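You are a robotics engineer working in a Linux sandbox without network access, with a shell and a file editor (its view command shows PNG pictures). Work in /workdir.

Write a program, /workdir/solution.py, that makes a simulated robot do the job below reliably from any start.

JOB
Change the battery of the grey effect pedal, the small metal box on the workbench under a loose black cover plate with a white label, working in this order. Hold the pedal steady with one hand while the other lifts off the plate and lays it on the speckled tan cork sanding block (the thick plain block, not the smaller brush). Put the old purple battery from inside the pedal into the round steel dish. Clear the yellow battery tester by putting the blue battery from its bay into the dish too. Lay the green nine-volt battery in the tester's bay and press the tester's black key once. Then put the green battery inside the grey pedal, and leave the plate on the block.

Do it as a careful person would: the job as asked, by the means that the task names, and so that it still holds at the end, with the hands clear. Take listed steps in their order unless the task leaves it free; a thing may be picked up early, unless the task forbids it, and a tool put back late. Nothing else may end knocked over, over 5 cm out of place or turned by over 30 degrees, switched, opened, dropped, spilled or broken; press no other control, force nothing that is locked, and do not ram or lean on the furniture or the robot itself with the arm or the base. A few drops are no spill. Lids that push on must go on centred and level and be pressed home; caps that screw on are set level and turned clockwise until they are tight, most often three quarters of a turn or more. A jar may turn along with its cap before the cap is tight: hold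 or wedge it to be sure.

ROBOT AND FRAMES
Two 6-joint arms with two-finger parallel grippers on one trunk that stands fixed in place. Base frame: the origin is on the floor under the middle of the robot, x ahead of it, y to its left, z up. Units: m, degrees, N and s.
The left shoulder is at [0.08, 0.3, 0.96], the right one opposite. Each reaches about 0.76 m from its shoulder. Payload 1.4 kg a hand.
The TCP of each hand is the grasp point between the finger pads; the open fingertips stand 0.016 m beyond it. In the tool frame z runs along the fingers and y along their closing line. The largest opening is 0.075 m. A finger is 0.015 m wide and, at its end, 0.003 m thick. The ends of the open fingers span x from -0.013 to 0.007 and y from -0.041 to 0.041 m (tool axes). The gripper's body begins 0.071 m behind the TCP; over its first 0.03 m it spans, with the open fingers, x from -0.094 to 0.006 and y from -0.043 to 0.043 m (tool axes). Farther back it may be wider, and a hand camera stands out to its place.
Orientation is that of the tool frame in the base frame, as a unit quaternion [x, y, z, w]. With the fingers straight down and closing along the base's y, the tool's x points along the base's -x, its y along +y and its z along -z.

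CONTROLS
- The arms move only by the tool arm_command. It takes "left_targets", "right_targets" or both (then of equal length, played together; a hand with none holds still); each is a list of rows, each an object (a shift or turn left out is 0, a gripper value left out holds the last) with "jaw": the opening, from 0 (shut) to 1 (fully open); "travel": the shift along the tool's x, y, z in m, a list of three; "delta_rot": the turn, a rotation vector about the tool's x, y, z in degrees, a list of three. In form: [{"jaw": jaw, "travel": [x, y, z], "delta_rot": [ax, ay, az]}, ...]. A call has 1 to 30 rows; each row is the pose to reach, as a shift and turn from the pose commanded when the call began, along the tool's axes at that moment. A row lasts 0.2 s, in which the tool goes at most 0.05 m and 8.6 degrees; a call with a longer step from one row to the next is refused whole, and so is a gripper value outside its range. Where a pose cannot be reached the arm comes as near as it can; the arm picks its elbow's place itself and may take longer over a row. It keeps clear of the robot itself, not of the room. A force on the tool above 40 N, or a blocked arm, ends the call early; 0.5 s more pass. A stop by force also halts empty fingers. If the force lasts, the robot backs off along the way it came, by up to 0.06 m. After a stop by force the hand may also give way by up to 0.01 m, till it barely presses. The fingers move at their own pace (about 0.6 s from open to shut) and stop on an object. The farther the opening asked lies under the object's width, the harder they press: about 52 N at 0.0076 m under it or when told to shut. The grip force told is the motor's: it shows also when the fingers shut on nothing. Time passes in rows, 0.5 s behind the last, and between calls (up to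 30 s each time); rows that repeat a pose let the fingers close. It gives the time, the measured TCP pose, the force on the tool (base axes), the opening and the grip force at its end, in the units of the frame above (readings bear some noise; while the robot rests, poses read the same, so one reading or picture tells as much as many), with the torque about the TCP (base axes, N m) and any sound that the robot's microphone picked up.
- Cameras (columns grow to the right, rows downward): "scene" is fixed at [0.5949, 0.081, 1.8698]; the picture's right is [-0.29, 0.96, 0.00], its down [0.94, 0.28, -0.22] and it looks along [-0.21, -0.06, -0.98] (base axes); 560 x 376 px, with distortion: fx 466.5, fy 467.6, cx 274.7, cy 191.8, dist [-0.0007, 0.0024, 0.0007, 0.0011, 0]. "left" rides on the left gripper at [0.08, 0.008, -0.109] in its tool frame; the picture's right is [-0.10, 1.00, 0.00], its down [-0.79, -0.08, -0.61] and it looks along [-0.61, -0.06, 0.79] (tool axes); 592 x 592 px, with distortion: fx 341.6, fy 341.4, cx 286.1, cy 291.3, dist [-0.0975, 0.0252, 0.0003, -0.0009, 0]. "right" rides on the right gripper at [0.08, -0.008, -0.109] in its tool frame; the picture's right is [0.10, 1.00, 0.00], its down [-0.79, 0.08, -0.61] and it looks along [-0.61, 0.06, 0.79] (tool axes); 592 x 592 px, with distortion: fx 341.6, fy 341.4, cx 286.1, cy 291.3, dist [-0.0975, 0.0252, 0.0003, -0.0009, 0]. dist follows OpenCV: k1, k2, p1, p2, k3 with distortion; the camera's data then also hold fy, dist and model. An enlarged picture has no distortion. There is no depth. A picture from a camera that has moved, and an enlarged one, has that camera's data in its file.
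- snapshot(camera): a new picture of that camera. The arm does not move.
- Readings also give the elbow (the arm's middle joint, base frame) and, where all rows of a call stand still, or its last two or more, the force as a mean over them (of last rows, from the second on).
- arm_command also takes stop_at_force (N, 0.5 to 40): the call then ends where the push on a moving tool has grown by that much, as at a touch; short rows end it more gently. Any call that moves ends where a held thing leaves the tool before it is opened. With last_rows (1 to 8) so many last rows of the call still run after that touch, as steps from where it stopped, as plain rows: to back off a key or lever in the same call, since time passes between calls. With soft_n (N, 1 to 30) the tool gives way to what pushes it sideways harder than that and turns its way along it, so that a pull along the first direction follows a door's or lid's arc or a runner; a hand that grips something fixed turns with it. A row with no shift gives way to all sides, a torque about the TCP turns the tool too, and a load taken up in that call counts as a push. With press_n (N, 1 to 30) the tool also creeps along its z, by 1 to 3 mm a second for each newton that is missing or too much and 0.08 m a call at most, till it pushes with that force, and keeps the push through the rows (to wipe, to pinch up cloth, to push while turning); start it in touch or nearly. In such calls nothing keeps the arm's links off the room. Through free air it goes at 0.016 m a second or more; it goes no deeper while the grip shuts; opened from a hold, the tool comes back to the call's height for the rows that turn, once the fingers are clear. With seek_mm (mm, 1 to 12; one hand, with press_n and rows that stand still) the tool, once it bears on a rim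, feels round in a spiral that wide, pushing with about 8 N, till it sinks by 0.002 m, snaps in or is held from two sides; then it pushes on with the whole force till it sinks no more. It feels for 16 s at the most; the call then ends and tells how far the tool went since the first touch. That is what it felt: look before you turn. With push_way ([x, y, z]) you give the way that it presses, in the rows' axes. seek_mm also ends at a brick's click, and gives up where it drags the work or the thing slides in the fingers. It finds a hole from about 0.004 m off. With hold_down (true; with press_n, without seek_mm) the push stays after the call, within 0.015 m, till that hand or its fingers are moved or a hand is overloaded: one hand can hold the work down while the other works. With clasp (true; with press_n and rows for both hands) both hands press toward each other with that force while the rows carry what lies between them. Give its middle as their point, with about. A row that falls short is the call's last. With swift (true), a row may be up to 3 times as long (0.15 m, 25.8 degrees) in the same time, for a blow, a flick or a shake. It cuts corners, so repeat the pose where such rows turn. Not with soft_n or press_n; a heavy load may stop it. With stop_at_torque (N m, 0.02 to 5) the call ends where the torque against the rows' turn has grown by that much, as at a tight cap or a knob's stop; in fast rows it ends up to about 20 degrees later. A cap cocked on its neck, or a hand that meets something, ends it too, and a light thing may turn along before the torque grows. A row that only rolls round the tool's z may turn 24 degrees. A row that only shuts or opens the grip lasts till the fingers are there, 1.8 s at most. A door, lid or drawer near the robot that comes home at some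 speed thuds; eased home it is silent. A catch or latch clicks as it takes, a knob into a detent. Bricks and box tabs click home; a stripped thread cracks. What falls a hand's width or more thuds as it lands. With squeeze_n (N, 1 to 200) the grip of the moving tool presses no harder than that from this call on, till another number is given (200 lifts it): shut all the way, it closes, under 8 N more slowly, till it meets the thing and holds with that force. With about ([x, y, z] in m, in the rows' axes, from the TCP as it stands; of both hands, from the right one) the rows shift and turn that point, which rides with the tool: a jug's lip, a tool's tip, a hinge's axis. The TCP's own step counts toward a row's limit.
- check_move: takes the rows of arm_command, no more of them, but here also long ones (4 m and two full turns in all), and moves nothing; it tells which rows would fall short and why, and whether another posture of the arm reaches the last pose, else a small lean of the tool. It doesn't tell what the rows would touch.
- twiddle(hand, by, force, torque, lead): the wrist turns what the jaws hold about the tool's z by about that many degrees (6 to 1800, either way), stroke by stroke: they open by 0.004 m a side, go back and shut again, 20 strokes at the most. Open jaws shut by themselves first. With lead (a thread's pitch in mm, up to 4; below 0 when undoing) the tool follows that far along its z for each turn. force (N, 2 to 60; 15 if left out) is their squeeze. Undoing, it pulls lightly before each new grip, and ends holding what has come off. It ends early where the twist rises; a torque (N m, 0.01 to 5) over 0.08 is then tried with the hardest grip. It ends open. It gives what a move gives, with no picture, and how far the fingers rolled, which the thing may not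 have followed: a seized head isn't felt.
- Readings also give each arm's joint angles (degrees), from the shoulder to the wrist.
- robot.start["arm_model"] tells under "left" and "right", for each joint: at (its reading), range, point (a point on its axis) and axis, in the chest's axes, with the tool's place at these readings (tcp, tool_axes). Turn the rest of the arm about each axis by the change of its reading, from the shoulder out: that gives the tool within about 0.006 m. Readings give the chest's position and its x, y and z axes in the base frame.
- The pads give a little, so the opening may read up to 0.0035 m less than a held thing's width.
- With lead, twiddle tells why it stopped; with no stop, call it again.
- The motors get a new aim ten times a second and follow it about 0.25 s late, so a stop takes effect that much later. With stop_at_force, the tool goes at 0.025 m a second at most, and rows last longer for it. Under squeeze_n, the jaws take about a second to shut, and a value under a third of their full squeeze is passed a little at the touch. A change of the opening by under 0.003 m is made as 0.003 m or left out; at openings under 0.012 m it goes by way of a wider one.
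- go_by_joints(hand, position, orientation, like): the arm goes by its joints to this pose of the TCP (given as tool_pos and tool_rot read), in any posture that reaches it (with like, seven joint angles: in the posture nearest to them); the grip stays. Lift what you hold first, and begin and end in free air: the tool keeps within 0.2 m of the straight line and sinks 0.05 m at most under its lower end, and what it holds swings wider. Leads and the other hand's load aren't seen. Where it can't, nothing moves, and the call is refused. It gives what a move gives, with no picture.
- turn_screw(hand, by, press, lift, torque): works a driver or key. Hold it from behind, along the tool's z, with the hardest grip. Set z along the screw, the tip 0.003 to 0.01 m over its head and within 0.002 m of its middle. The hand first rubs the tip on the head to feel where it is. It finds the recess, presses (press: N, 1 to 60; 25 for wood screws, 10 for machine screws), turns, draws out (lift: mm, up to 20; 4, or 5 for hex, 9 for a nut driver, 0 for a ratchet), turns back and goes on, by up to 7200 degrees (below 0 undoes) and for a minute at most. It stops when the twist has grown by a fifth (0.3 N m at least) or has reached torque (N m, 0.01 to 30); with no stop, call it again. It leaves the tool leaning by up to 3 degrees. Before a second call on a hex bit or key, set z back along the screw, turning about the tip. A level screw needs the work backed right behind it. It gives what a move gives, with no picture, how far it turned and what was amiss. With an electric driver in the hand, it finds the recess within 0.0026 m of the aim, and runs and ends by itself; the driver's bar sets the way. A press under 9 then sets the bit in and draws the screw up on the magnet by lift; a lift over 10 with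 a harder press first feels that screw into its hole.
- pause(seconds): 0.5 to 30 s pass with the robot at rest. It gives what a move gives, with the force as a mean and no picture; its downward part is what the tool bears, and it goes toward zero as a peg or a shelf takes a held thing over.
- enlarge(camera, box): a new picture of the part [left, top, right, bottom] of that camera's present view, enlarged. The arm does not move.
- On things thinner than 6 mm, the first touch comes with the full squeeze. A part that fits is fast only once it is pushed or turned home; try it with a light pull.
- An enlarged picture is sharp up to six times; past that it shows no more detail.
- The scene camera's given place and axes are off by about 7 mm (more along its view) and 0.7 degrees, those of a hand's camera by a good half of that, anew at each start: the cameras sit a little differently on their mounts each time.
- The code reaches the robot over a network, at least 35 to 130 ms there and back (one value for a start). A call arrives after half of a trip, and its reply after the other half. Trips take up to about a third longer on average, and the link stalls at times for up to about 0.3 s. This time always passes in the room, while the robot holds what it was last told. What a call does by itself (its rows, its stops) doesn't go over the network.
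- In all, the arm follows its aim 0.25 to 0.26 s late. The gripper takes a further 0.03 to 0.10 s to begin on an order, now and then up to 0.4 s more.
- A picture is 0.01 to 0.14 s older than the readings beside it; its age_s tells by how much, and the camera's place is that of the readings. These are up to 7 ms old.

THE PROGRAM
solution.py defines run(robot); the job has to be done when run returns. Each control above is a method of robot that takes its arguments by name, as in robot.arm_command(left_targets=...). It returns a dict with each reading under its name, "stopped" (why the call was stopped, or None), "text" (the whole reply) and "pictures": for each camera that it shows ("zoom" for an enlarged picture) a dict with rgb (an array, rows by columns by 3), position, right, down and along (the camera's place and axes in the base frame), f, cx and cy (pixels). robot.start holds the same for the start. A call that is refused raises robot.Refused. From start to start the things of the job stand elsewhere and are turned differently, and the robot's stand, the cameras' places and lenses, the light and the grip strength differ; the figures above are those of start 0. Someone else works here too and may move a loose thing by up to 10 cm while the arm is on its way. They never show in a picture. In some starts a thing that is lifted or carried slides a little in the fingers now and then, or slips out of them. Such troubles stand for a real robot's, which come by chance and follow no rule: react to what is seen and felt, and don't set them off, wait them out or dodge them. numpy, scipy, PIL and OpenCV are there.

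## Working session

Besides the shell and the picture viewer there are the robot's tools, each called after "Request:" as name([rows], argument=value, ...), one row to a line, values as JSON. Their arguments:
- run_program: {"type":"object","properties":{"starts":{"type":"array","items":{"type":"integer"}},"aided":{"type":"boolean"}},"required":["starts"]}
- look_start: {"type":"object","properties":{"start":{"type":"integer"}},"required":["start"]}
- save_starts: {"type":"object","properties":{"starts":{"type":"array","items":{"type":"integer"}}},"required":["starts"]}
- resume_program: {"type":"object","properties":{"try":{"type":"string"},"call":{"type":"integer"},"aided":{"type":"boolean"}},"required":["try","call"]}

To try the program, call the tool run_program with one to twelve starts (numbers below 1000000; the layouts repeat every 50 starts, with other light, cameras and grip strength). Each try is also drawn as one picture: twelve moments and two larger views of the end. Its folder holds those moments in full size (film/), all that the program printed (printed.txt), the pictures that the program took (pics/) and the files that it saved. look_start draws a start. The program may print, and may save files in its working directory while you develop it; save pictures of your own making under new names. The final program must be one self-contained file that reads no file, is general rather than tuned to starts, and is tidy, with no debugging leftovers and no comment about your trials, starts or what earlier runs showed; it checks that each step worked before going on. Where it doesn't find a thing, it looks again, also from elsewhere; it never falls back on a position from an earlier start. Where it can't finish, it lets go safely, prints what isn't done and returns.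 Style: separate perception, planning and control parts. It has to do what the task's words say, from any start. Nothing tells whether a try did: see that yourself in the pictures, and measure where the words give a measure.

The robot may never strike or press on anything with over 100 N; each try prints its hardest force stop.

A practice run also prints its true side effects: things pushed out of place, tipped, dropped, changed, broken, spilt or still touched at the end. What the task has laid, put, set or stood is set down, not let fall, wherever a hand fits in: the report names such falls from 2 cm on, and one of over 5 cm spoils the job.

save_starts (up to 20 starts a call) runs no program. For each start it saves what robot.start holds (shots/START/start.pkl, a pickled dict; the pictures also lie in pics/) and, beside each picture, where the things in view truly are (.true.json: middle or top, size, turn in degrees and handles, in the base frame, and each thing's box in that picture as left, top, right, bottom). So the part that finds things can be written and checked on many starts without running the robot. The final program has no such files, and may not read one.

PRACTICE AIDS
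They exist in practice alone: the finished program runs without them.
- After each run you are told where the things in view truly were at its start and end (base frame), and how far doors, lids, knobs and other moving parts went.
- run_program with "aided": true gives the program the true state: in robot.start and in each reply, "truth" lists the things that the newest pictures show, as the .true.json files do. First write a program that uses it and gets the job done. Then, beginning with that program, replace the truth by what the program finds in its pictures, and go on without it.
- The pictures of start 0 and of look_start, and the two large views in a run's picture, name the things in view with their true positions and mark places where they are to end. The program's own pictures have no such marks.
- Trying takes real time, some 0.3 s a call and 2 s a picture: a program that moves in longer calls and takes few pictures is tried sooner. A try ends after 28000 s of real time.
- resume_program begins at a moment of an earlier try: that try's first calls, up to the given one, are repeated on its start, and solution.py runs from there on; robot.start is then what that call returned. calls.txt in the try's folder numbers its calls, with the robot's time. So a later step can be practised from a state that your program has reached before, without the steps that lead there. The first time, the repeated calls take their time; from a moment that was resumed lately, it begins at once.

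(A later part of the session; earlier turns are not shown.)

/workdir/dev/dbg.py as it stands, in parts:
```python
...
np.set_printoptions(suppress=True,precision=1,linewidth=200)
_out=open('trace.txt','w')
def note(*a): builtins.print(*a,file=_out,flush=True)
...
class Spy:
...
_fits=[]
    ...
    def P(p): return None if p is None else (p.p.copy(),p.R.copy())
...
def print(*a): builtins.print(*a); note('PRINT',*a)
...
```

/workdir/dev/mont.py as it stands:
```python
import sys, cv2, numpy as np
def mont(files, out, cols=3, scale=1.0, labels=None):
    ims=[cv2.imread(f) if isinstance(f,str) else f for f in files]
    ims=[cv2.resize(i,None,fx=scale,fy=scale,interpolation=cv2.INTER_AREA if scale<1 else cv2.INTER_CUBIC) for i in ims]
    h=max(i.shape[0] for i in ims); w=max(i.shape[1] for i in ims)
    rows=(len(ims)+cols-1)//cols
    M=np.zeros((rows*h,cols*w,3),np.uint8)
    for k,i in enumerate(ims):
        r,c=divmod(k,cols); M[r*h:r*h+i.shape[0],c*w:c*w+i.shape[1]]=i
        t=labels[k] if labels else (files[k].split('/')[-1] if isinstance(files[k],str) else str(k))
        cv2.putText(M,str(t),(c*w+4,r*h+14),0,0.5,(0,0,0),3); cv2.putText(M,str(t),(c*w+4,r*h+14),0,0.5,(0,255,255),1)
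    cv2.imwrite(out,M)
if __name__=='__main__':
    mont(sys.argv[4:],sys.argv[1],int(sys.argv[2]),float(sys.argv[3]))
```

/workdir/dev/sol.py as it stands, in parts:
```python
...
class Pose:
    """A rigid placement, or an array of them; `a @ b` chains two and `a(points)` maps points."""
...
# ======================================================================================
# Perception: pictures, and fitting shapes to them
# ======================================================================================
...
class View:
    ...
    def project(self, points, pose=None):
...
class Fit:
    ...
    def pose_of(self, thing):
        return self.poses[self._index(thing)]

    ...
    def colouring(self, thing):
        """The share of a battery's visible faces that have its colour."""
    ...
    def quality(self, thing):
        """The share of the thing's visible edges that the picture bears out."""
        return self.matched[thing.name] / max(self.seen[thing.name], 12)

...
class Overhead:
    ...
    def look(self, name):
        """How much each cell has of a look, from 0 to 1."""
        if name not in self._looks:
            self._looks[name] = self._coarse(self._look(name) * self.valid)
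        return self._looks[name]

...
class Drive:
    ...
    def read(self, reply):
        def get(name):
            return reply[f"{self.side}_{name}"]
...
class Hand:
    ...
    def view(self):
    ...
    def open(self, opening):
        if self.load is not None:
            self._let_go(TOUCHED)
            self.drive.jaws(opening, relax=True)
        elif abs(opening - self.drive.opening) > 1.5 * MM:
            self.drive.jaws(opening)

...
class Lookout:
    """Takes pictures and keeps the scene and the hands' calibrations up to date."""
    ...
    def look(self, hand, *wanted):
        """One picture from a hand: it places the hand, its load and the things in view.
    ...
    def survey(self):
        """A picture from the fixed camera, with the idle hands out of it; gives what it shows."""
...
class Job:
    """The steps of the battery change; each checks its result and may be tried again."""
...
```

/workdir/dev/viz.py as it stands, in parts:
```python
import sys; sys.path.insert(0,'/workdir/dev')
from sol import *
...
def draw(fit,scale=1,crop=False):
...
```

```bash
cd /workdir/runs/012_start0 && cut -c1-250 trace.txt | tail -n +191
```

```text
INSPECT green battery
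   #126 t=231 left rows=14  [ 274.7  348.7 1056.2] w=30.2 g=0 F= [ 1.4 -0.1  1.6]
   #127 t=234 right rows=14  [442.  -72.2 995.3] w=51.8 g=0 F= [-5.3 -3.6 -2.8]
  look #128 right 0.5s corr [-0.3  1.7 -0.3 -0.4  0.   0. ] pla 0.89/174 e[-1.1 -9.3  0.2]0 | ped 0.92/184 e[-0.5 -7.9 -0. ]1 | tes 0.88/201 e[-0.6 -6.4  0. ]0 | gre 0.97/39 e[ 0.3 -6.6  0.5]0
 plan 1.0s ('right green battery cost 0.12 at [446.1 -77.5 903.1] yaw 14 pitch 15 roll -0 open 62', '->', 'bench', (np.float32(0.02832055), array([ 0.5, -0.3]), 120))
   #129 t=238 right rows=1 jaw=62.0 [442.3 -72.8 995.7] w=61.8 g=0 F= [ 0.7 -0.5  0.3]
 approach right green battery cost 0.12 at [446.1 -77.5 903.1] yaw 14 pitch 15 roll -0 open 62
   #130 t=239 right rows=3  [449.7 -71.  959.6] w=61.8 g=0 F= [2.  2.  1.6]
  look #131 right 0.6s corr [-1.   0.8  0.3 -0.1 -0.   0.1] pla 0.83/128 e[-0.8 -9.6  0.3]0 | ped 0.91/166 e[-0.3 -8.1 -0. ]0 | tes 0.88/137 e[-0.8 -6.3  0. ]0 | blu? 0.31/17 e[-0.8 -7.5  0.1]1 | gre 0.97/39 e[ 0.5 -6.8  0.5]0
   #132 t=241 right rows=5  [447.7 -73.5 917.5] w=61.8 g=0 F= [-1.1  0.4  1.9]
  look #133 right 0.8s corr [ 0.1 -0.2  0.2  0.2 -0.   0.2] pla 0.86/77 e[-0.2 -9.1  0.3]0 | ped 0.85/80 e[-0.1 -7.5 -0. ]1 | tes 0.87/78 e[-1.1 -6.3  0. ]0 | dis 0.59/70 e[-2.1 -8.4 -0. ] | gre 0.98/39 e[ 0.5 -6.9  0.5]0
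  steer miss [-0.3  0.9  1.4 -0.2] angle 0.3
   #134 t=244 right rows=5  [449.1 -72.8 903.9] w=61.8 g=0 F= [-0.3  0.6  2.9]
  lowered; off by [0.5 0.8 2. ] () {'slack': np.float64(0.0036666666671975414)}
   #135 t=245 right rows=1 jaw=0.0 [449.4 -73.1 900.9] w=47.2 g=34 F= [1.6 1.  1.9]
   #136 t=246 right rows=3  [448.8 -73.3 918. ] w=47.2 g=34 F= [-2.9 -1.  -1.4]
  look #137 right 0.6s corr [ 0.2 -0.5 -0.4 -0.   0.1 -0. ] pla 0.87/76 e[ 0.2 -8.9  0.4]0 | ped 0.77/99 e[-0.  -6.8  0. ]1 | tes 0.80/123 e[-1.2 -6.1  0. ]0 | dis 0.64/87 e[-2.6 -8.9 -0. ] | gre* 0.96/30 e[ 1.  -7.2 -0.1]-0
     grip [ 1.   0.1 14.1]  yaw 14 pitch 14 roll 0 load tilt [0.2 1.2]
 approach right bench cost 0.03 at [ 485.6 -261.5  902.4] yaw 30 pitch 16 roll -0 open 52
   #138 t=250 right rows=14  [ 486.6 -256.7  963. ] w=47.2 g=35 F= [4.8 0.9 0.7]
  look #139 right 0.4s corr [ 0.5  0.7  0.3  0.3 -0.2 -0.1] ped 0.80/206 e[-0.2 -6.8  0. ]1 | tes 0.90/97 e[-1.1 -6.3  0. ]-0 | gre* 0.90/30 e[ 3.6 -5.3 -2.4]1
     grip [ 0.5  0.2 14.7]  yaw 30 pitch 21 roll -2 load tilt [-2.1 -4.2]
   #140 t=252 right rows=5  [ 484.  -256.8  922.7] w=47.2 g=34 F= [-3.5  0.  -0.6]
  look #141 right 0.5s corr [ 0.9  0.7 -0.1 -0.1 -0.  -0. ] ped 0.77/130 e[-0.3 -6.9  0. ]0 | tes 0.83/108 e[-1.5 -6.5  0. ]0 | gre* 0.95/30 e[ 4.  -3.3 -2.1]0
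     grip [ 0.8  0.1 14.1]  yaw 30 pitch 15 roll -0 load tilt [0.1 0.3]
  steer miss [-0.6 -0.4 -1.3 -0. ] angle 0.3
   #142 t=255 right rows=8  [ 484.1 -258.1  899.5] w=47.2 g=35 F= [2.1 0.6 3.5]
  lowered; off by [ 0.2 -0.6 -1.9] () {'push': 0.004, 'slack': 0.003}
   #143 t=256 right rows=3 jaw=52.0 [ 484.5 -258.   899.7] w=52.0 g=0 F= [1.6 0.9 1.3]
   #144 t=257 right rows=3  [ 484.1 -258.5  917.7] w=52.0 g=0 F= [-0.1  0.1 -2.6]
INSPECT green battery
   #145 t=260 right rows=10  [ 484.9 -256.6  998.3] w=52.0 g=0 F= [-6.4 -1.4 -2.3]
  look #146 right 0.6s corr [-0.1 -1.1  0.5 -0.1  0.3 -0.2] ped 0.97/46 e[-0.8 -6.7  0. ]0 | tes 0.85/207 e[-0.9 -6.3  0. ]-0 | gre 0.96/39 e[ 0.8 -4.9  0.4]0
 plan 0.6s ('right green battery cost 1.48 at [ 485.4 -260.2  905.3] yaw 120 pitch -30 roll -0 open 40', '->', 'tester', '')
   #147 t=262 right rows=1 jaw=40.0 [ 485.4 -256.8  998.6] w=40.0 g=0 F= [-1.5 -1.4 -1.2]
 approach right green battery cost 1.48 at [ 485.4 -260.2  905.3] yaw 120 pitch -30 roll -0 open 40
   #148 t=268 right rows=24  [ 488.1 -253.8  964.4] w=40.0 g=0 F= [4.6 1.1 0.8]
  look #149 right 0.6s corr [-3.6 -0.6  0.3  0.5  0.2  0.1] ped 0.98/63 e[-0.8 -6.6  0. ]1 | tes 0.87/204 e[ 0.5 -5.6  0. ]0 | gre 0.99/35 e[ 0.1 -5.6  0.4]0
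   #150 t=270 right rows=5  [ 488.4 -254.2  922.9] w=40.0 g=0 F= [-3.9 -3.3 -0.6]
  look #151 right 0.4s corr [ 0.2 -0.   0.9 -0.1  0.1 -0. ] tes 0.83/106 e[ 0.2 -5.5  0. ]0 | gre 0.97/35 e[ 0.3 -5.6  0.5]-0
  steer miss [ 0.2  0.  -3.5 -0.1] angle 0.4
   #152 t=272 right rows=5  [ 489.3 -253.5  907. ] w=40.0 g=0 F= [-0.4 -0.5  1.5]
  lowered; off by [1.1 0.8 1.7] () {'slack': np.float64(0.0026684768172851037)}
   #153 t=273 right rows=1 jaw=0.0 [ 488.6 -253.7  905.9] w=25.2 g=35 F= [ 0.3 -0.5  1.2]
   #154 t=274 right rows=3  [ 487.2 -254.7  921.8] w=25.2 g=36 F= [-1.5 -1.3 -2.9]
  look #155 right 0.3s corr [-0.  -0.  -0.  -0.1  0.1 -0. ] tes 0.80/103 e[ 0.2 -5.4  0. ]0 | gre* 0.99/16 e[ 0.2 -5.9  0.4]1
     grip [-8.  -0.  15.3]  yaw 120 pitch -30 roll 0 load tilt [-0.1 -0.4]
 approach right tester cost 0.92 at [ 549.4 -132.6  924.2] yaw -88 pitch -30 roll 7 open 30
   #156 t=281 right rows=30  [ 482.  -177.5  980.3] w=25.2 g=36 F= [-2.   0.  -1.4]
   #157 t=286 right rows=21  [ 551.9 -127.   969.4] w=25.2 g=35 F= [-11.5   0.1  -3.1]
  look #158 right 0.5s corr [ 2.1 -1.   0.8 -1.1  0.1  0.2] ped 0.93/75 e[-0.9 -6.4 -0. ]1 | tes 0.94/84 e[-0.1 -5.5  0. ]0 | gre* 1.00/17 e[ 0.2 -6.2  0.7]1
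     grip [-7.9 -0.1 15.6]  yaw -88 pitch -29 roll 11 load tilt [ 1.4 10.6]
   #159 t=288 right rows=4  [ 549.8 -126.4  935.2] w=25.2 g=36 F= [ 0.8 -0.6  1.2]
  look #160 right 0.5s corr [-0.4  0.2 -1.5 -0.1  0.  -0. ] ped 0.97/33 e[-0.7 -6.2  0. ]1 | tes 0.98/107 e[ 0.1 -5.7  0. ]0 | gre* 0.99/17 e[-0.1 -6.2 -1. ]2
     grip [-7.6  0.1 15.5]  yaw -89 pitch -29 roll 7 load tilt [1.2 6.9]
  steer miss [ 0.6 -0.8  4.   0.2] angle 1.1
   #161 t=290 right rows=2  [ 549.1 -125.3  936.8] w=25.2 g=35 F= [-10.6   0.   -4.3]
   #162 t=291 right rows=2  [ 553.3 -125.3  935.1] w=25.2 g=35 F= [-2.6 -0.2 -0.1]
   #163 t=292 right rows=2  [ 552.3 -126.2  935.9] w=25.2 g=36 F= [-2.3 -0.4 -0.1]
   #164 t=292 right rows=2  [ 551.  -125.5  936.3] w=25.2 g=35 F= [ 1.   1.  -0.2]
  look #165 right 0.3s corr [-0.   0.  -0.9 -0.   0.1 -0. ] ped 0.95/38 e[-0.6 -6.3 -0. ]1 | tes 0.98/101 e[ 0.1 -5.5  0. ]0 | gre* 0.99/17 e[-0.  -5.9 -0.8]1
     grip [-7.6  0.1 15.5]  yaw -89 pitch -30 roll 7 load tilt [0.  6.5]
  steer miss [-0.5 -0.1  3.8  0.1] angle 0.4
   #166 t=295 right rows=6  [ 551.4 -125.5  917.2] w=25.2 g=36 F= [0.6 0.9 0.8]
  lowered; off by [ 0.7 -0.  -2.8] () {'push': 0.004, 'slack': 0.003}
   #167 t=296 right rows=3 jaw=30.0 [ 552.3 -125.1  917.1] w=30.4 g=0 F= [-3.7 -0.3  0.5]
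   #168 t=298 right rows=3  [ 553.1 -124.7  930.9] w=30.4 g=0 F= [-2.1  0.  -1.9]
INSPECT green battery
   #169 t=303 right rows=24  [ 528.9 -130.3 1003.9] w=30.4 g=0 F= [ 3.1  0.2 -0.9]
  look #170 right 0.7s corr [ 2.1 -0.6  1.   1.  -0.2  0.4] ped 0.84/155 e[-0.1 -6.3 -0. ]1 | tes 0.89/220 e[ 2.1 -5.4  0. ]0 | gre 0.89/39 e[ 1.9 -5.5  0.4]0
   #171 t=305 right rows=1 jaw=0.0 [ 529.2 -130.8 1008.3] w=0.0 g=40 F= [-0.3 -0.1 -0.9]
 approach right tester cost 0.69 at [ 551.6 -193.2  928.3] yaw 15 pitch 20 roll 0 open 0
   #172 t=307 right rows=4  [ 551.3 -186.3  956.8] w=0.0 g=40 F= [ 1.  -0.3  0.7]
  look #173 right 0.6s corr [-0.6  1.4  1.  -0.2  0.2  0.1] ped 0.91/78 e[ 0.1 -6.1  0. ]1 | tes 0.85/230 e[ 2.  -5.7  0. ]0 | gre 0.94/39 e[ 2.  -6.   0.3]0
   #174 t=308 right rows=3  [ 550.6 -187.2  936. ] w=0.0 g=40 F= [-4.4  0.5 -1. ]
  look #175 right 0.4s corr [-0.2 -0.1  0.1 -0.   0.1 -0. ] ped 0.89/71 e[ 0. -6.  0.]1 | tes 0.83/207 e[ 2.  -5.8  0. ]0 | gre 0.95/39 e[ 2.3 -6.   0.2]0
  steer miss [-1.2 -0.  -2.2 -0.2] angle 0.4
   #176 t=310 right rows=2  [ 551.  -187.7  935.8] w=0.0 g=40 F= [-6.8 -1.1 -1.9]
  look #177 right 0.4s corr [-0.  -0.1  0.1 -0.   0.  -0. ] ped 0.88/71 e[-0.1 -6.   0. ]1 | tes 0.82/210 e[ 2.  -5.8  0. ]0 | gre 0.96/39 e[ 2.4 -5.9  0.2]0
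  steer miss [-0.6 -0.2 -2.1 -0.1] angle 0.3
   #178 t=312 right rows=6  [ 551.7 -188.4  924.2] w=0.0 g=40 F= [6.5 1.7 4.4] heard=click
  lowered; off by [ 0.6 -0.1 -0.4] (0.012, inf) {}
   #179 t=313 right rows=3  [ 551.  -188.9  945.4] w=0.0 g=40 F= [-6.3 -1.3 -2.9]
MOVE green battery
INSPECT green battery
   #180 t=315 right rows=6  [ 531.7 -129.9 1000.6] w=0.0 g=40 F= [3.8 0.9 0.1]
  look #181 right 0.7s corr [ 1.  -1.2 -1.1  0.2 -0.1  0. ] ped 0.84/146 e[-0.1 -6.2  0. ]0 | tes 0.90/220 e[ 1.9 -5.6  0. ]0 | gre 0.91/39 e[ 2.1 -5.4  0.1]0
 plan 0.0s ('right green battery cost 5.27 at [ 548.5 -131.6  922.6] yaw 2 pitch 40 roll -0 open 62', '->', 'pedal', '')
   #182 t=317 right rows=1 jaw=62.0 [ 531.3 -130.5 1001.9] w=61.6 g=0 F= [-2.5 -1.3 -2. ]
 approach right green battery cost 5.27 at [ 548.5 -131.6  922.6] yaw 2 pitch 40 roll -0 open 62
   #183 t=319 right rows=5  [ 551.4 -124.2  955.3] w=61.6 g=0 F= [6.4 2.9 1.2]
  look #184 right 3.9s corr [-0.5  0.   0.1 -0.3  0.1 -0. ] ped 0.88/88 e[-0.1 -6.   0. ]1 | tes 0.80/220 e[ 2.  -5.8  0. ]0 | gre 0.83/46 e[ 4.8 -3.1  0.3]180
PRINT Trying again: the green battery has moved.
   #185 t=326 right rows=15  [ 267.8 -330.5 1059.7] w=61.6 g=0 F= [2.7 1.4 2.4]
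  survey #186 1.0s pla 0.73/206 e[ 0.2 -8.9  0.4]0 | ped 0.93/250 e[-0.1 -6.   0. ]1 | tes 0.81/198 e[ 2.  -5.8  0. ]0 | dis 0.99/180 e[-2.6 -8.9 -0. ] | pur 0.97/40 e[-1.1 -7.7  0.1]1 | blu 0.94/43 e[-0.8 -7.5  0.1]1 | gre 0.86/41 e[ 4.8 -3.1  0.3]1
MOVE green battery
INSPECT green battery
   #187 t=331 right rows=14  [ 532.2 -127.1 1007.3] w=61.6 g=0 F= [-8.3 -4.1 -3.2]
  look #188 right 0.9s corr [ 1.1 -0.7 -0.1  0.3 -0.   0.1] ped 0.85/153 e[ 0.4 -6.7  0. ]0 | tes 0.90/220 e[ 2.9 -5.7  0. ]0 | gre 0.97/39 e[ 3.2 -2.4 -0.1]-180
 plan 0.1s ('right green battery cost 5.49 at [ 552.3 -131.6  922.9] yaw 2 pitch 33 roll 0 open 56', '->', 'pedal', '')
   #189 t=332 right rows=1 jaw=56.0 [ 534.7 -125.8 1005.9] w=55.6 g=0 F= [-2.3 -1.5 -0.1]
 approach right green battery cost 5.49 at [ 552.3 -131.6  922.9] yaw 2 pitch 33 roll 0 open 56
   #190 t=334 right rows=4  [ 554.  -123.5  954.3] w=55.6 g=0 F= [5.8 1.9 2.4]
  look #191 right 0.4s corr [-0.5  0.5 -0.5 -0.2 -0.2 -0. ] ped 0.90/81 e[ 0.3 -6.3  0. ]1 | tes 0.87/220 e[ 2.7 -5.5  0. ]0 | gre 0.91/39 e[ 3.7 -6.1 -0. ]0
   #192 t=335 right rows=3  [ 552.6 -123.   936. ] w=55.6 g=0 F= [-2.3 -1.8  0.9]
  look #193 right 0.4s corr [-0.  -0.   0.6 -0.  -0.1 -0.1] ped 0.88/76 e[ 0.  -6.3  0. ]1 | tes 0.80/202 e[ 2.4 -5.7  0. ]0 | gre 0.86/39 e[ 4.3 -5.9  0.3]-0
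  steer miss [-2.7 -0.2 -3.7 -0.5] angle 1.0
   #194 t=337 right rows=2  [ 551.3 -124.8  932.2] w=55.6 g=0 F= [-0.5 -0.1  0.8]
   #195 t=338 right rows=2  [ 551.3 -124.9  930.7] w=55.6 g=0 F= [-5.  -2.9 -1.4]
   #196 t=339 right rows=2  [ 551.4 -124.9  930.7] w=55.6 g=0 F= [-5.  -2.9 -0.5]
   #197 t=340 right rows=2  [ 551.4 -124.9  930.7] w=55.6 g=0 F= [-5.1 -1.4 -1.1]
  look #198 right 0.5s corr [-0.2  0.3 -0.1 -0.   0.  -0.1] ped 0.89/71 e[-0.1 -6.3  0. ]1 | tes 0.77/204 e[ 2.3 -5.6  0. ]0 | gre 0.79/39 e[ 4.7 -6.2  0.4]-0
  steer miss [-1.5  1.6  1.9 -0.2] angle 0.2
   #199 t=341 right rows=2  [ 553.  -125.2  931.2] w=55.6 g=0 F= [ 1.  -0.5  0.8]
   #200 t=342 right rows=2  [ 552.5 -124.8  930.5] w=55.6 g=0 F= [6.2 2.5 2.5]
   #201 t=343 right rows=2  [ 552.7 -125.3  930.5] w=55.6 g=0 F= [0.  0.2 1.6]
   #202 t=344 right rows=2  [ 552.7 -125.3  930.4] w=55.6 g=0 F= [0.3 1.2 1.3]
  look #203 right 0.5s corr [-0.1  0.2 -0.3 -0.  -0.  -0. ] ped 0.90/69 e[ 0.  -6.4  0. ]1 | tes 0.77/204 e[ 2.3 -5.7  0. ]0 | gre 0.78/39 e[ 4.7 -6.1  0.4]-0
  steer miss [-1.1  0.5  2.5 -0.2] angle 0.5
   #204 t=346 right rows=3  [ 554.5 -126.1  922. ] w=55.6 g=0 F= [1.3 0.8 2.1]
  lowered; off by [1.2 0.3 1.3] () {'slack': np.float64(0.002061249987178789)}
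   #205 t=347 right rows=1 jaw=0.0 [ 555.3 -126.2  920.8] w=43.8 g=36 F= [-4.4 -2.4  1. ]
   #206 t=348 right rows=4  [ 554.3 -126.8  943.8] w=43.8 g=36 F= [-4.5 -2.3 -2.9]
  look #207 right 0.4s corr [-0.6  1.1  0.4  0.   0.   0.1] ped 0.91/74 e[ 0.4 -6.7  0. ]1 | tes 0.85/105 e[ 2.4 -6.3  0. ]0 | gre* 0.88/33 e[ 3.4 -7.2  0.3]-0
     grip [11.5 -1.7 18.2]  yaw 2 pitch 33 roll -1 load tilt [ 0.1 -2.9]
 approach right pedal cost 4.77 at [546.1  25.4 927.3] yaw 1 pitch 44 roll -1 open 52
   #208 t=352 right rows=12  [545.8  29.4 970.2] w=43.8 g=36 F= [-0.5 -0.8  0.3]
  look #209 right 0.8s corr [-0.  -2.  -2.9 -0.3 -0.3 -0.5] pla 0.83/17 e[-0.3 -9.2  0.3]-0 | ped 0.88/170 e[ 1.  -7.5  0. ]1 | tes 0.82/119 e[ 2.4 -5.9  0. ]-0 | dis 0.84/107 e[-3.2 -8.  -0. ] | pur 0.79/26 e[-0.5 -7.6  0.2]1 | blu? 0.42/22 e[-0.8 -
     grip [11.3 -1.9 18.2]  yaw 1 pitch 45 roll -0 load tilt [-0.   8.2]
   #210 t=354 right rows=2  [546.6  30.3 955.3] w=43.8 g=36 F= [-6.7 -6.7 -2.2]
  look #211 right 3.1s corr [-0.3  0.4 -0.1  0.  -0.   0. ] pla 0.76/17 e[-0.6 -9.3  0.3]-0 | ped 0.84/169 e[ 1.4 -7.4  0. ]1 | tes 0.84/88 e[ 2.2 -6.3  0. ]-0 | dis 0.71/107 e[-3.2 -8.  -0. ] | pur 0.76/25 e[-0.2 -7.4  0.3]1 | blu? 0.15/17 e[-0.8 -7
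     grip [11.4 -1.5 18.1]  yaw 1 pitch 43 roll -1 load tilt [0.9 6.2]
  steer miss [-0.4  2.2  9.9  0.1] angle 1.1
   #212 t=358 right rows=2  [548.6  29.2 962.8] w=43.8 g=36 F= [-4.7 -4.2 -4. ]
   #213 t=359 right rows=2  [549.   29.9 966.2] w=43.8 g=36 F= [-2.1  0.4 -2. ]
  look #214 right 1.1s corr [-1.1  1.2 -0.7 -0.  -0.   0.1] pla 0.84/18 e[-0.3 -9.5  0.3]-0 | ped 0.88/169 e[ 1.4 -7.7  0. ]0 | tes 0.83/82 e[ 2.3 -6.7  0. ]-0 | dis 0.83/109 e[-2.9 -8.2 -0. ] | pur 0.78/25 e[ 0.5 -7.7  0.3]1 | blu? 0.51/21 e[-0.8 -7
     grip [11.3 -1.8 18.2]  yaw 1 pitch 44 roll -0 load tilt [0.2 7.6]
  steer miss [-1.3  0.7 -0.3 -0.4] angle 0.4
   #215 t=361 right rows=2  [549.3  29.6 965.9] w=43.8 g=36 F= [4.2 4.7 0.7]
   #216 t=362 right rows=2  [549.2  29.7 965.8] w=43.8 g=37 F= [ 2.3  2.2 -0.5]
   #217 t=363 right rows=2  [549.4  29.7 971. ] w=43.8 g=36 F= [0.8 1.3 0.9]
   #218 t=364 right rows=2  [549.4  29.6 969.4] w=43.8 g=36 F= [2.3 2.2 0.5]
  look #219 right 1.2s corr [-0.  -0.3  0.2  0.   0.   0. ] pla 0.85/17 e[-0.5 -9.6  0.3]0 | ped 0.87/166 e[ 1.1 -7.7  0. ]0 | tes 0.83/112 e[ 2.5 -6.3  0. ]-0 | dis 0.84/108 e[-2.7 -8.3 -0. ] | pur 0.81/26 e[ 0.5 -7.5  0.3]1 | blu? 0.58/20 e[-0.8 -7
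     grip [11.3 -1.9 18.2]  yaw 1 pitch 44 roll -1 load tilt [0.1 8. ]
  steer miss [-0.7 -0.  -3.7 -0.3] angle 0.5
   #220 t=368 right rows=12  [552.9  32.  927.8] w=43.8 g=37 F= [6.  5.5 1.3]
  lowered; off by [3.4 2.9 0. ] () {'push': 0.004, 'slack': 0.003}
   #221 t=370 right rows=3 jaw=52.0 [555.7  33.  932.8] w=51.8 g=0 F= [-2.4 -3.  -1.8]
   #222 t=371 right rows=3  [557.6  34.4 960.1] w=51.8 g=0 F= [-8.9 -7.9 -2.2]
INSPECT green battery
   #223 t=373 right rows=5  [ 516.4   17.4 1002.8] w=51.8 g=0 F= [4.9 4.3 2.5]
  look #224 right 1.2s corr [-1.2 -0.5  1.4  0.1 -0.   0.3] pla 0.89/100 e[ -0.7 -10.5   0.3]0 | ped 0.91/209 e[-0.4 -9.4  0. ]1 | tes 0.86/90 e[ 1.9 -7.5  0. ]-1 | dis 0.81/164 e[-2.2 -9.4 -0. ] | pur 0.86/25 e[ 0.4 -7.   0.4]1 | blu 0.61/24 e[ 2.5 
   #225 t=378 right rows=19  [ 273.5 -331.6 1061.8] w=51.8 g=0 F= [3.4 0.9 2.9]
  survey #226 1.4s pla 0.74/206 e[ -0.7 -10.5   0.3]0 | ped 0.92/250 e[-0.4 -9.4  0. ]1 | tes 0.81/198 e[ 1.9 -7.5  0. ]-1 | dis 0.99/180 e[-2.2 -9.4 -0. ] | pur 0.97/40 e[ 0.4 -7.   0.4]1 | blu 0.94/43 e[ 2.5 -4.7  0.1]1 | gre 0.90/43 e[ 0.5 -7.9  0
PRINT The battery is changed.
TRUTH ped [523.  34. 904.] yaw 2.0 tilt 0; pla [442. 135. 911.] yaw 22.0 tilt 0; blo [441. 136. 895.] yaw -158.0 tilt 0; pur [621. 220. 902.] yaw -60.0 tilt 0; dis [600. 200. 901.] yaw -90.0 tilt 0; blu [586. 181. 902.] yaw -60.0 tilt 0; gre [556.  3
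```

```bash
cd /workdir && cat > dev/replay.py <<'E'
"""Offline replay of one look: replay(run, n) rebuilds the state and calls Lookout.look again."""
import sys,os; sys.path.insert(0,'/workdir/dev')
src=open('/workdir/dev/sol.py').read()+open('/workdir/dev/dbg.py').read().replace("open('trace.txt','w')","__import__('sys').stdout")
exec(src)
import glob
os.makedirs('/tmp/rp',exist_ok=True)
class Fake:
    Refused=RuntimeError
    def __init__(s,start,L): s.start=start; s.L=L; s.truth=L['truth']; s.picn=L['n']; s.pic=dict(L['pic']); s.pic['rgb']=cv2.imdecode(L['pic']['rgb'],1)[:,:,::-1].copy()
    def snapshot(s,camera): return {'pictures':{camera:s.pic}}
def load(run):
    return pickle.load(open(glob.glob(f'/workdir/runs/{run}*/looks.pkl')[0],'rb'))
def rebuild(D,n):
    L=next(l for l in D['looks'] if l.get('n')==n); start=dict(D['start'])
    start['pictures']=pickle.load(open('/workdir/shots/0/start.pkl','rb'))['pictures']
    job=Job(Fake(start,L)); P=lambda p:None if p is None else Pose(*p)
    job.scene.opened=L['opened']; by={t.name:t for t in job.scene.things}
    for name,p,d,h in L['things']: by[name].pose,by[name].doubt,by[name].held=P(p),d,h
    for h in job.crew.hands:
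        s=L['hands'][h.side]; h.drive.q,h.drive.opening=s['q'],s['opening']; c=h.calibration; c.state,c.cov,c.last=s['state'].copy(),s['cov'].copy(),s['last']
        h.mount,h.gains,h.load,h.grip,h.firm_grip=P(s['mount']),s['gains'],by.get(s['load']),P(s['grip']),P(s['firm'])
    job.lookout.gains=L['gains']; job.crew.park=lambda *a:None
    return job,L,by
def replay(D,n):
    job,L,by=rebuild(D,n); os.chdir('/tmp/rp')
    if L['kind']=='look': job.lookout.look(getattr(job.crew,L['side']),*[by[w] for w in L['wanted']])
    else: job.lookout.survey()
    return job
if __name__=='__main__':
    D=load(sys.argv[1])
    for n in (map(int,sys.argv[2:]) if sys.argv[2:] else [l['n'] for l in D['looks'] if 'n' in l]): replay(D,n)
E
python3 dev/replay.py 012 181 184 103 79 5; python3 - <<'E'
import pickle
D=pickle.load(open('/workdir/runs/012_start0/looks.pkl','rb'))
for l in D['looks']:
    if l['n'] in (99,103,170,177,181,184,186,188): print(l['n'],{k[:3]:(v['centre'],v['yaw']) for k,v in l['truth'].items() if k[:3] in('gre','blu','tes')})
E
python3 dev/mont.py view/a.png 2 0.7 runs/012_start0/v181* runs/012_start0/v184*
```

```text
  look #181 right 0.4s corr [ 1.1 -1.2 -1.2  0.2 -0.1  0.1] ped 0.83/146 e[-0.1 -6.3  0. ]0 | tes 0.90/220 e[ 1.9 -5.5  0. ]0 | gre 0.89/39 e[ 2.1 -5.4  0.1]0
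  look #184 right 2.7s corr [-0.4  0.2 -0.  -0.3 -0.  -0.1] ped 0.89/87 e[-0.1 -6.2  0. ]0 | tes 0.80/220 e[ 2.1 -5.7  0. ]0 | gre 0.81/22 e[ 7.1 -3.5 -9. ]-179
  look #103 left 1.5s corr [ 0.6  1.1 -2.4  0.1  0.8 -0.2] tes 0.78/236 e[-2.2 -6.7  0. ]0 | blu 0.98/39 e[-3.4 -6.4  3. ]-179 | gre 0.98/22 e[ 0.8 -7.1  0.5]-0
  look #79 right 0.5s corr [ 1.6 -2.7  0.8  0.1  0.3  0.2] ped 0.87/140 e[-0.8 -8.9  0. ]-0 | tes 0.90/220 e[-0.4 -8.2  0. ]0 | blu 0.65/14 e[  5.2 -11.2 -13.5]180 | gre 0.99/23 e[-0.5 -7.9  0.5]0
  survey #5 5.3s pla 0.21/206 e[-0.3 -7.5  0.5]-0 | ped 0.94/143 e[ 0.4 -8.8  0. ]1 | tes 0.19/236 e[ 2.8 -8.5  0. ]1 | blo 0.97/104 e[-0.9 -7.3 -0. ]-1 | dis 0.94/180 e[ 0.1 -6.1  0. ] | blu 0.97/23 e[ -1.9 -11.1 -13.5]-179 | gre 0.95/39 e[-1.5 -9.1  0.5]0
99 {'blu': ([0.471, -0.158, 0.888], -33.0), 'gre': ([0.449, -0.07, 0.888], 104.0), 'tes': ([0.57, -0.152, 0.893], -89.0)}
103 {'blu': ([0.426, -0.194, 0.888], -33.0), 'gre': ([0.449, -0.07, 0.888], 104.0), 'tes': ([0.57, -0.152, 0.893], -89.0)}
170 {'blu': ([0.586, 0.181, 0.902], -60.0), 'gre': ([0.552, -0.126, 0.902], -88.0), 'tes': ([0.567, -0.152, 0.893], -88.0)}
177 {'blu': ([0.586, 0.181, 0.902], -60.0), 'gre': ([0.552, -0.126, 0.902], -88.0), 'tes': ([0.567, -0.152, 0.893], -88.0)}
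181 {'blu': ([0.586, 0.181, 0.902], -60.0), 'gre': ([0.552, -0.126, 0.902], -88.0), 'tes': ([0.567, -0.152, 0.893], -88.0)}
184 {'blu': ([0.586, 0.181, 0.902], -60.0), 'gre': ([0.552, -0.126, 0.902], -88.0), 'tes': ([0.567, -0.152, 0.893], -88.0)}
186 {'blu': ([0.586, 0.181, 0.902], -60.0), 'gre': ([0.552, -0.126, 0.902], -88.0), 'tes': ([0.567, -0.152, 0.893], -88.0)}
188 {'blu': ([0.586, 0.181, 0.902], -60.0), 'gre': ([0.552, -0.126, 0.902], -88.0), 'tes': ([0.567, -0.152, 0.893], -88.0)}
```

View /workdir/view/a.png

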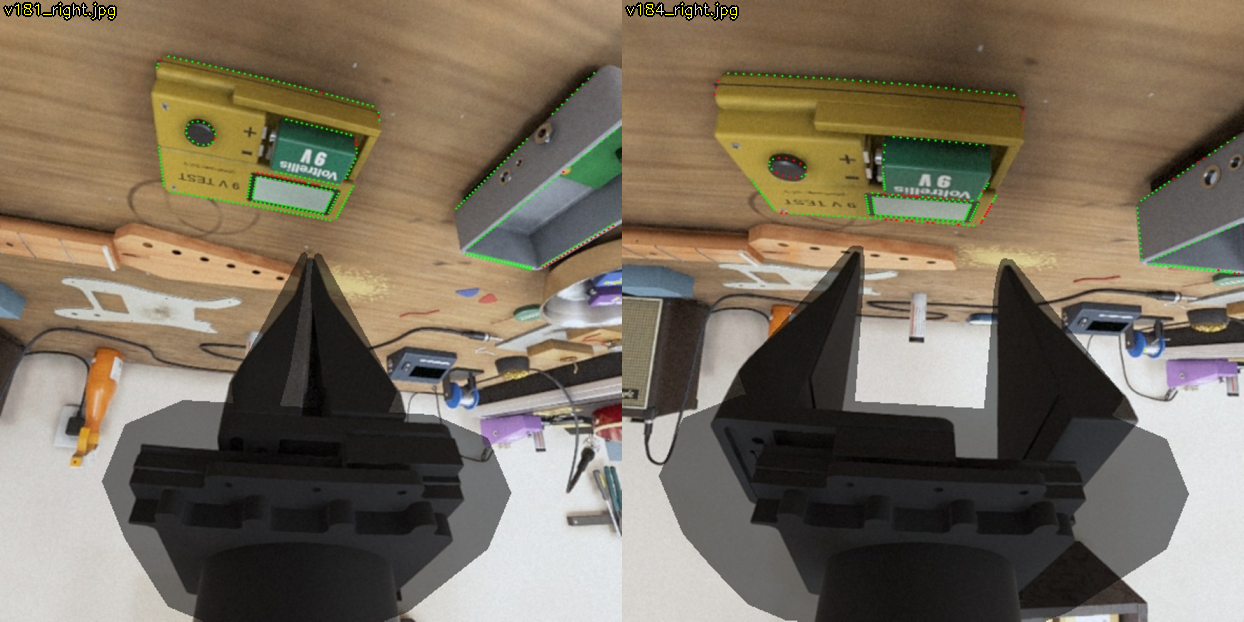

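```bash
cd /workdir && cat > dev/t18.py <<'E'
from replay import *
import replay as R
from viz import draw
D=load(sys.argv[1]); job=replay(D,int(sys.argv[2])); ims=[]
for f in R._fits[:int(sys.argv[3])]:
    print([(t.name[:3],round(f.quality(t),2),f.seen[t.name],round(f.colouring(t),2) if t.shape.colour else '',f.pose_of(t).p*1e3,round(f.pose_of(t).yaw)) for t in f.things],round(f.cost,1))
cv2.imwrite('/workdir/view/a.png',draw(R._fits[int(sys.argv[4]) if sys.argv[4:] else 0],2.5,True))
E
cd dev && python3 t18.py 012 184 8
```

```text
  look #184 right 2.6s corr [-0.4  0.2 -0.  -0.3 -0.  -0.1] ped 0.89/87 e[-0.1 -6.2  0. ]0 | tes 0.80/220 e[ 2.1 -5.7  0. ]0 | gre 0.81/22 e[ 7.1 -3.5 -9. ]-179
[('ped', np.float64(0.89), 87, '', array([520.7,  24.1, 904. ]), 0), ('tes', np.float64(0.8), 220, '', array([ 568.8, -157.3,  893. ]), -88), ('gre', np.float64(0.48), 39, np.float64(0.81), array([ 554.5, -132.2,  902.1]), -88)] 2.6
PRINT [('ped', np.float64(0.89), 87, '', array([520.7,  24.1, 904. ]), 0), ('tes', np.float64(0.8), 220, '', array([ 568.8, -157.3,  893. ]), -88), ('gre', np.float64(0.48), 39, np.float64(0.81), array([ 554.5, -132.2,  902.1]), -88)] 2.6
[('ped', np.float64(0.89), 87, '', array([520.9,  23.8, 904. ]), 0), ('tes', np.float64(0.8), 220, '', array([ 569. , -157.7,  893. ]), -88)] 0.6
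PRINT [('ped', np.float64(0.89), 87, '', array([520.9,  23.8, 904. ]), 0), ('tes', np.float64(0.8), 220, '', array([ 569. , -157.7,  893. ]), -88)] 0.6
[('gre', np.float64(0.58), 39, np.float64(0.76), array([ 558.4, -132.7,  902.1]), -88)] 1.2
PRINT [('gre', np.float64(0.58), 39, np.float64(0.76), array([ 558.4, -132.7,  902.1]), -88)] 1.2
[('gre', np.float64(0.62), 39, np.float64(0.76), array([ 557.8, -128.7,  902.5]), 92)] 1.5
PRINT [('gre', np.float64(0.62), 39, np.float64(0.76), array([ 557.8, -128.7,  902.5]), 92)] 1.5
[('gre', np.float64(0.17), 2, np.float64(1.0), array([ 575.9, -130.1,  888.5]), 91)] 1.0
PRINT [('gre', np.float64(0.17), 2, np.float64(1.0), array([ 575.9, -130.1,  888.5]), 91)] 1.0
[('gre', np.float64(0.82), 46, np.float64(0.88), array([ 556.3, -128.8,  902.5]), 92)] 2.3
PRINT [('gre', np.float64(0.82), 46, np.float64(0.88), array([ 556.3, -128.8,  902.5]), 92)] 2.3
[('gre', np.float64(0.39), 50, np.float64(0.58), array([ 569.1, -139.1,  902.5]), 3)] 6.1
PRINT [('gre', np.float64(0.39), 50, np.float64(0.58), array([ 569.1, -139.1,  902.5]), 3)] 6.1
[('gre', np.float64(0.36), 7, np.float64(1.0), array([ 583.3, -141. ,  888.5]), 1)] 0.5
PRINT [('gre', np.float64(0.36), 7, np.float64(1.0), array([ 583.3, -141. ,  888.5]), 1)] 0.5
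```

View /workdir/view/a.png

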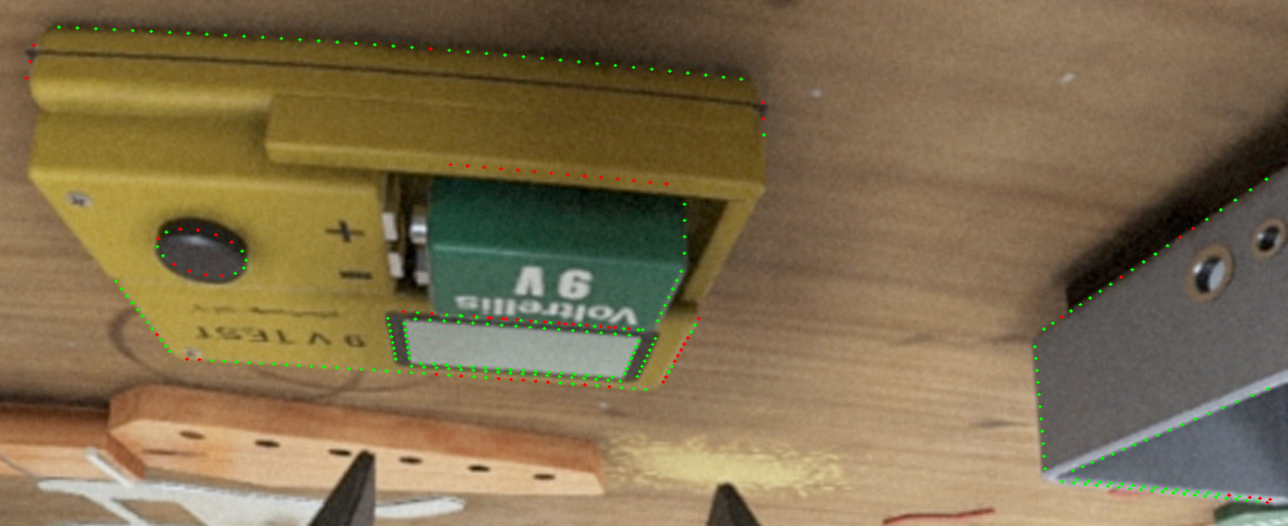

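```bash
cd /workdir/dev && cat > t19.py <<'E'
from replay import *
import replay as R
D=load('012'); ims=[]
for n in (184,79,99):
    R._fits.clear(); job=replay(D,n); f=R._fits[0]; sc=3
    im=cv2.resize(np.uint8(255*(f.view.rgb[:,:,::-1]/255)**0.7),None,fx=sc,fy=sc,interpolation=cv2.INTER_CUBIC)
    t=job.scene.tester; P=f.pose_of(t); al=[]
    for lo,hi in t.shape.boxes:
        c=np.array([(lo[0],lo[1],hi[2]),(hi[0],lo[1],hi[2]),(hi[0],hi[1],hi[2]),(lo[0],hi[1],hi[2])])
        px=(f.view.project(P(c),f.camera)+.5)*sc-.5; al.append(px)
        cv2.polylines(im,[np.int32(px*16)],True,(255,0,255),1,cv2.LINE_AA,4)
    al=np.concatenate(al); a=np.maximum(al.min(0)-30,0).astype(int); b=(al.max(0)+30).astype(int); cv2.imwrite(f'/tmp/w{n}.png',im[a[1]:b[1],a[0]:b[0]])
E
python3 t19.py >/dev/null; cd ..; python3 dev/mont.py view/a.png 2 1 /tmp/w184.png /tmp/w79.png /tmp/w99.png
```

```text
(no output)
```

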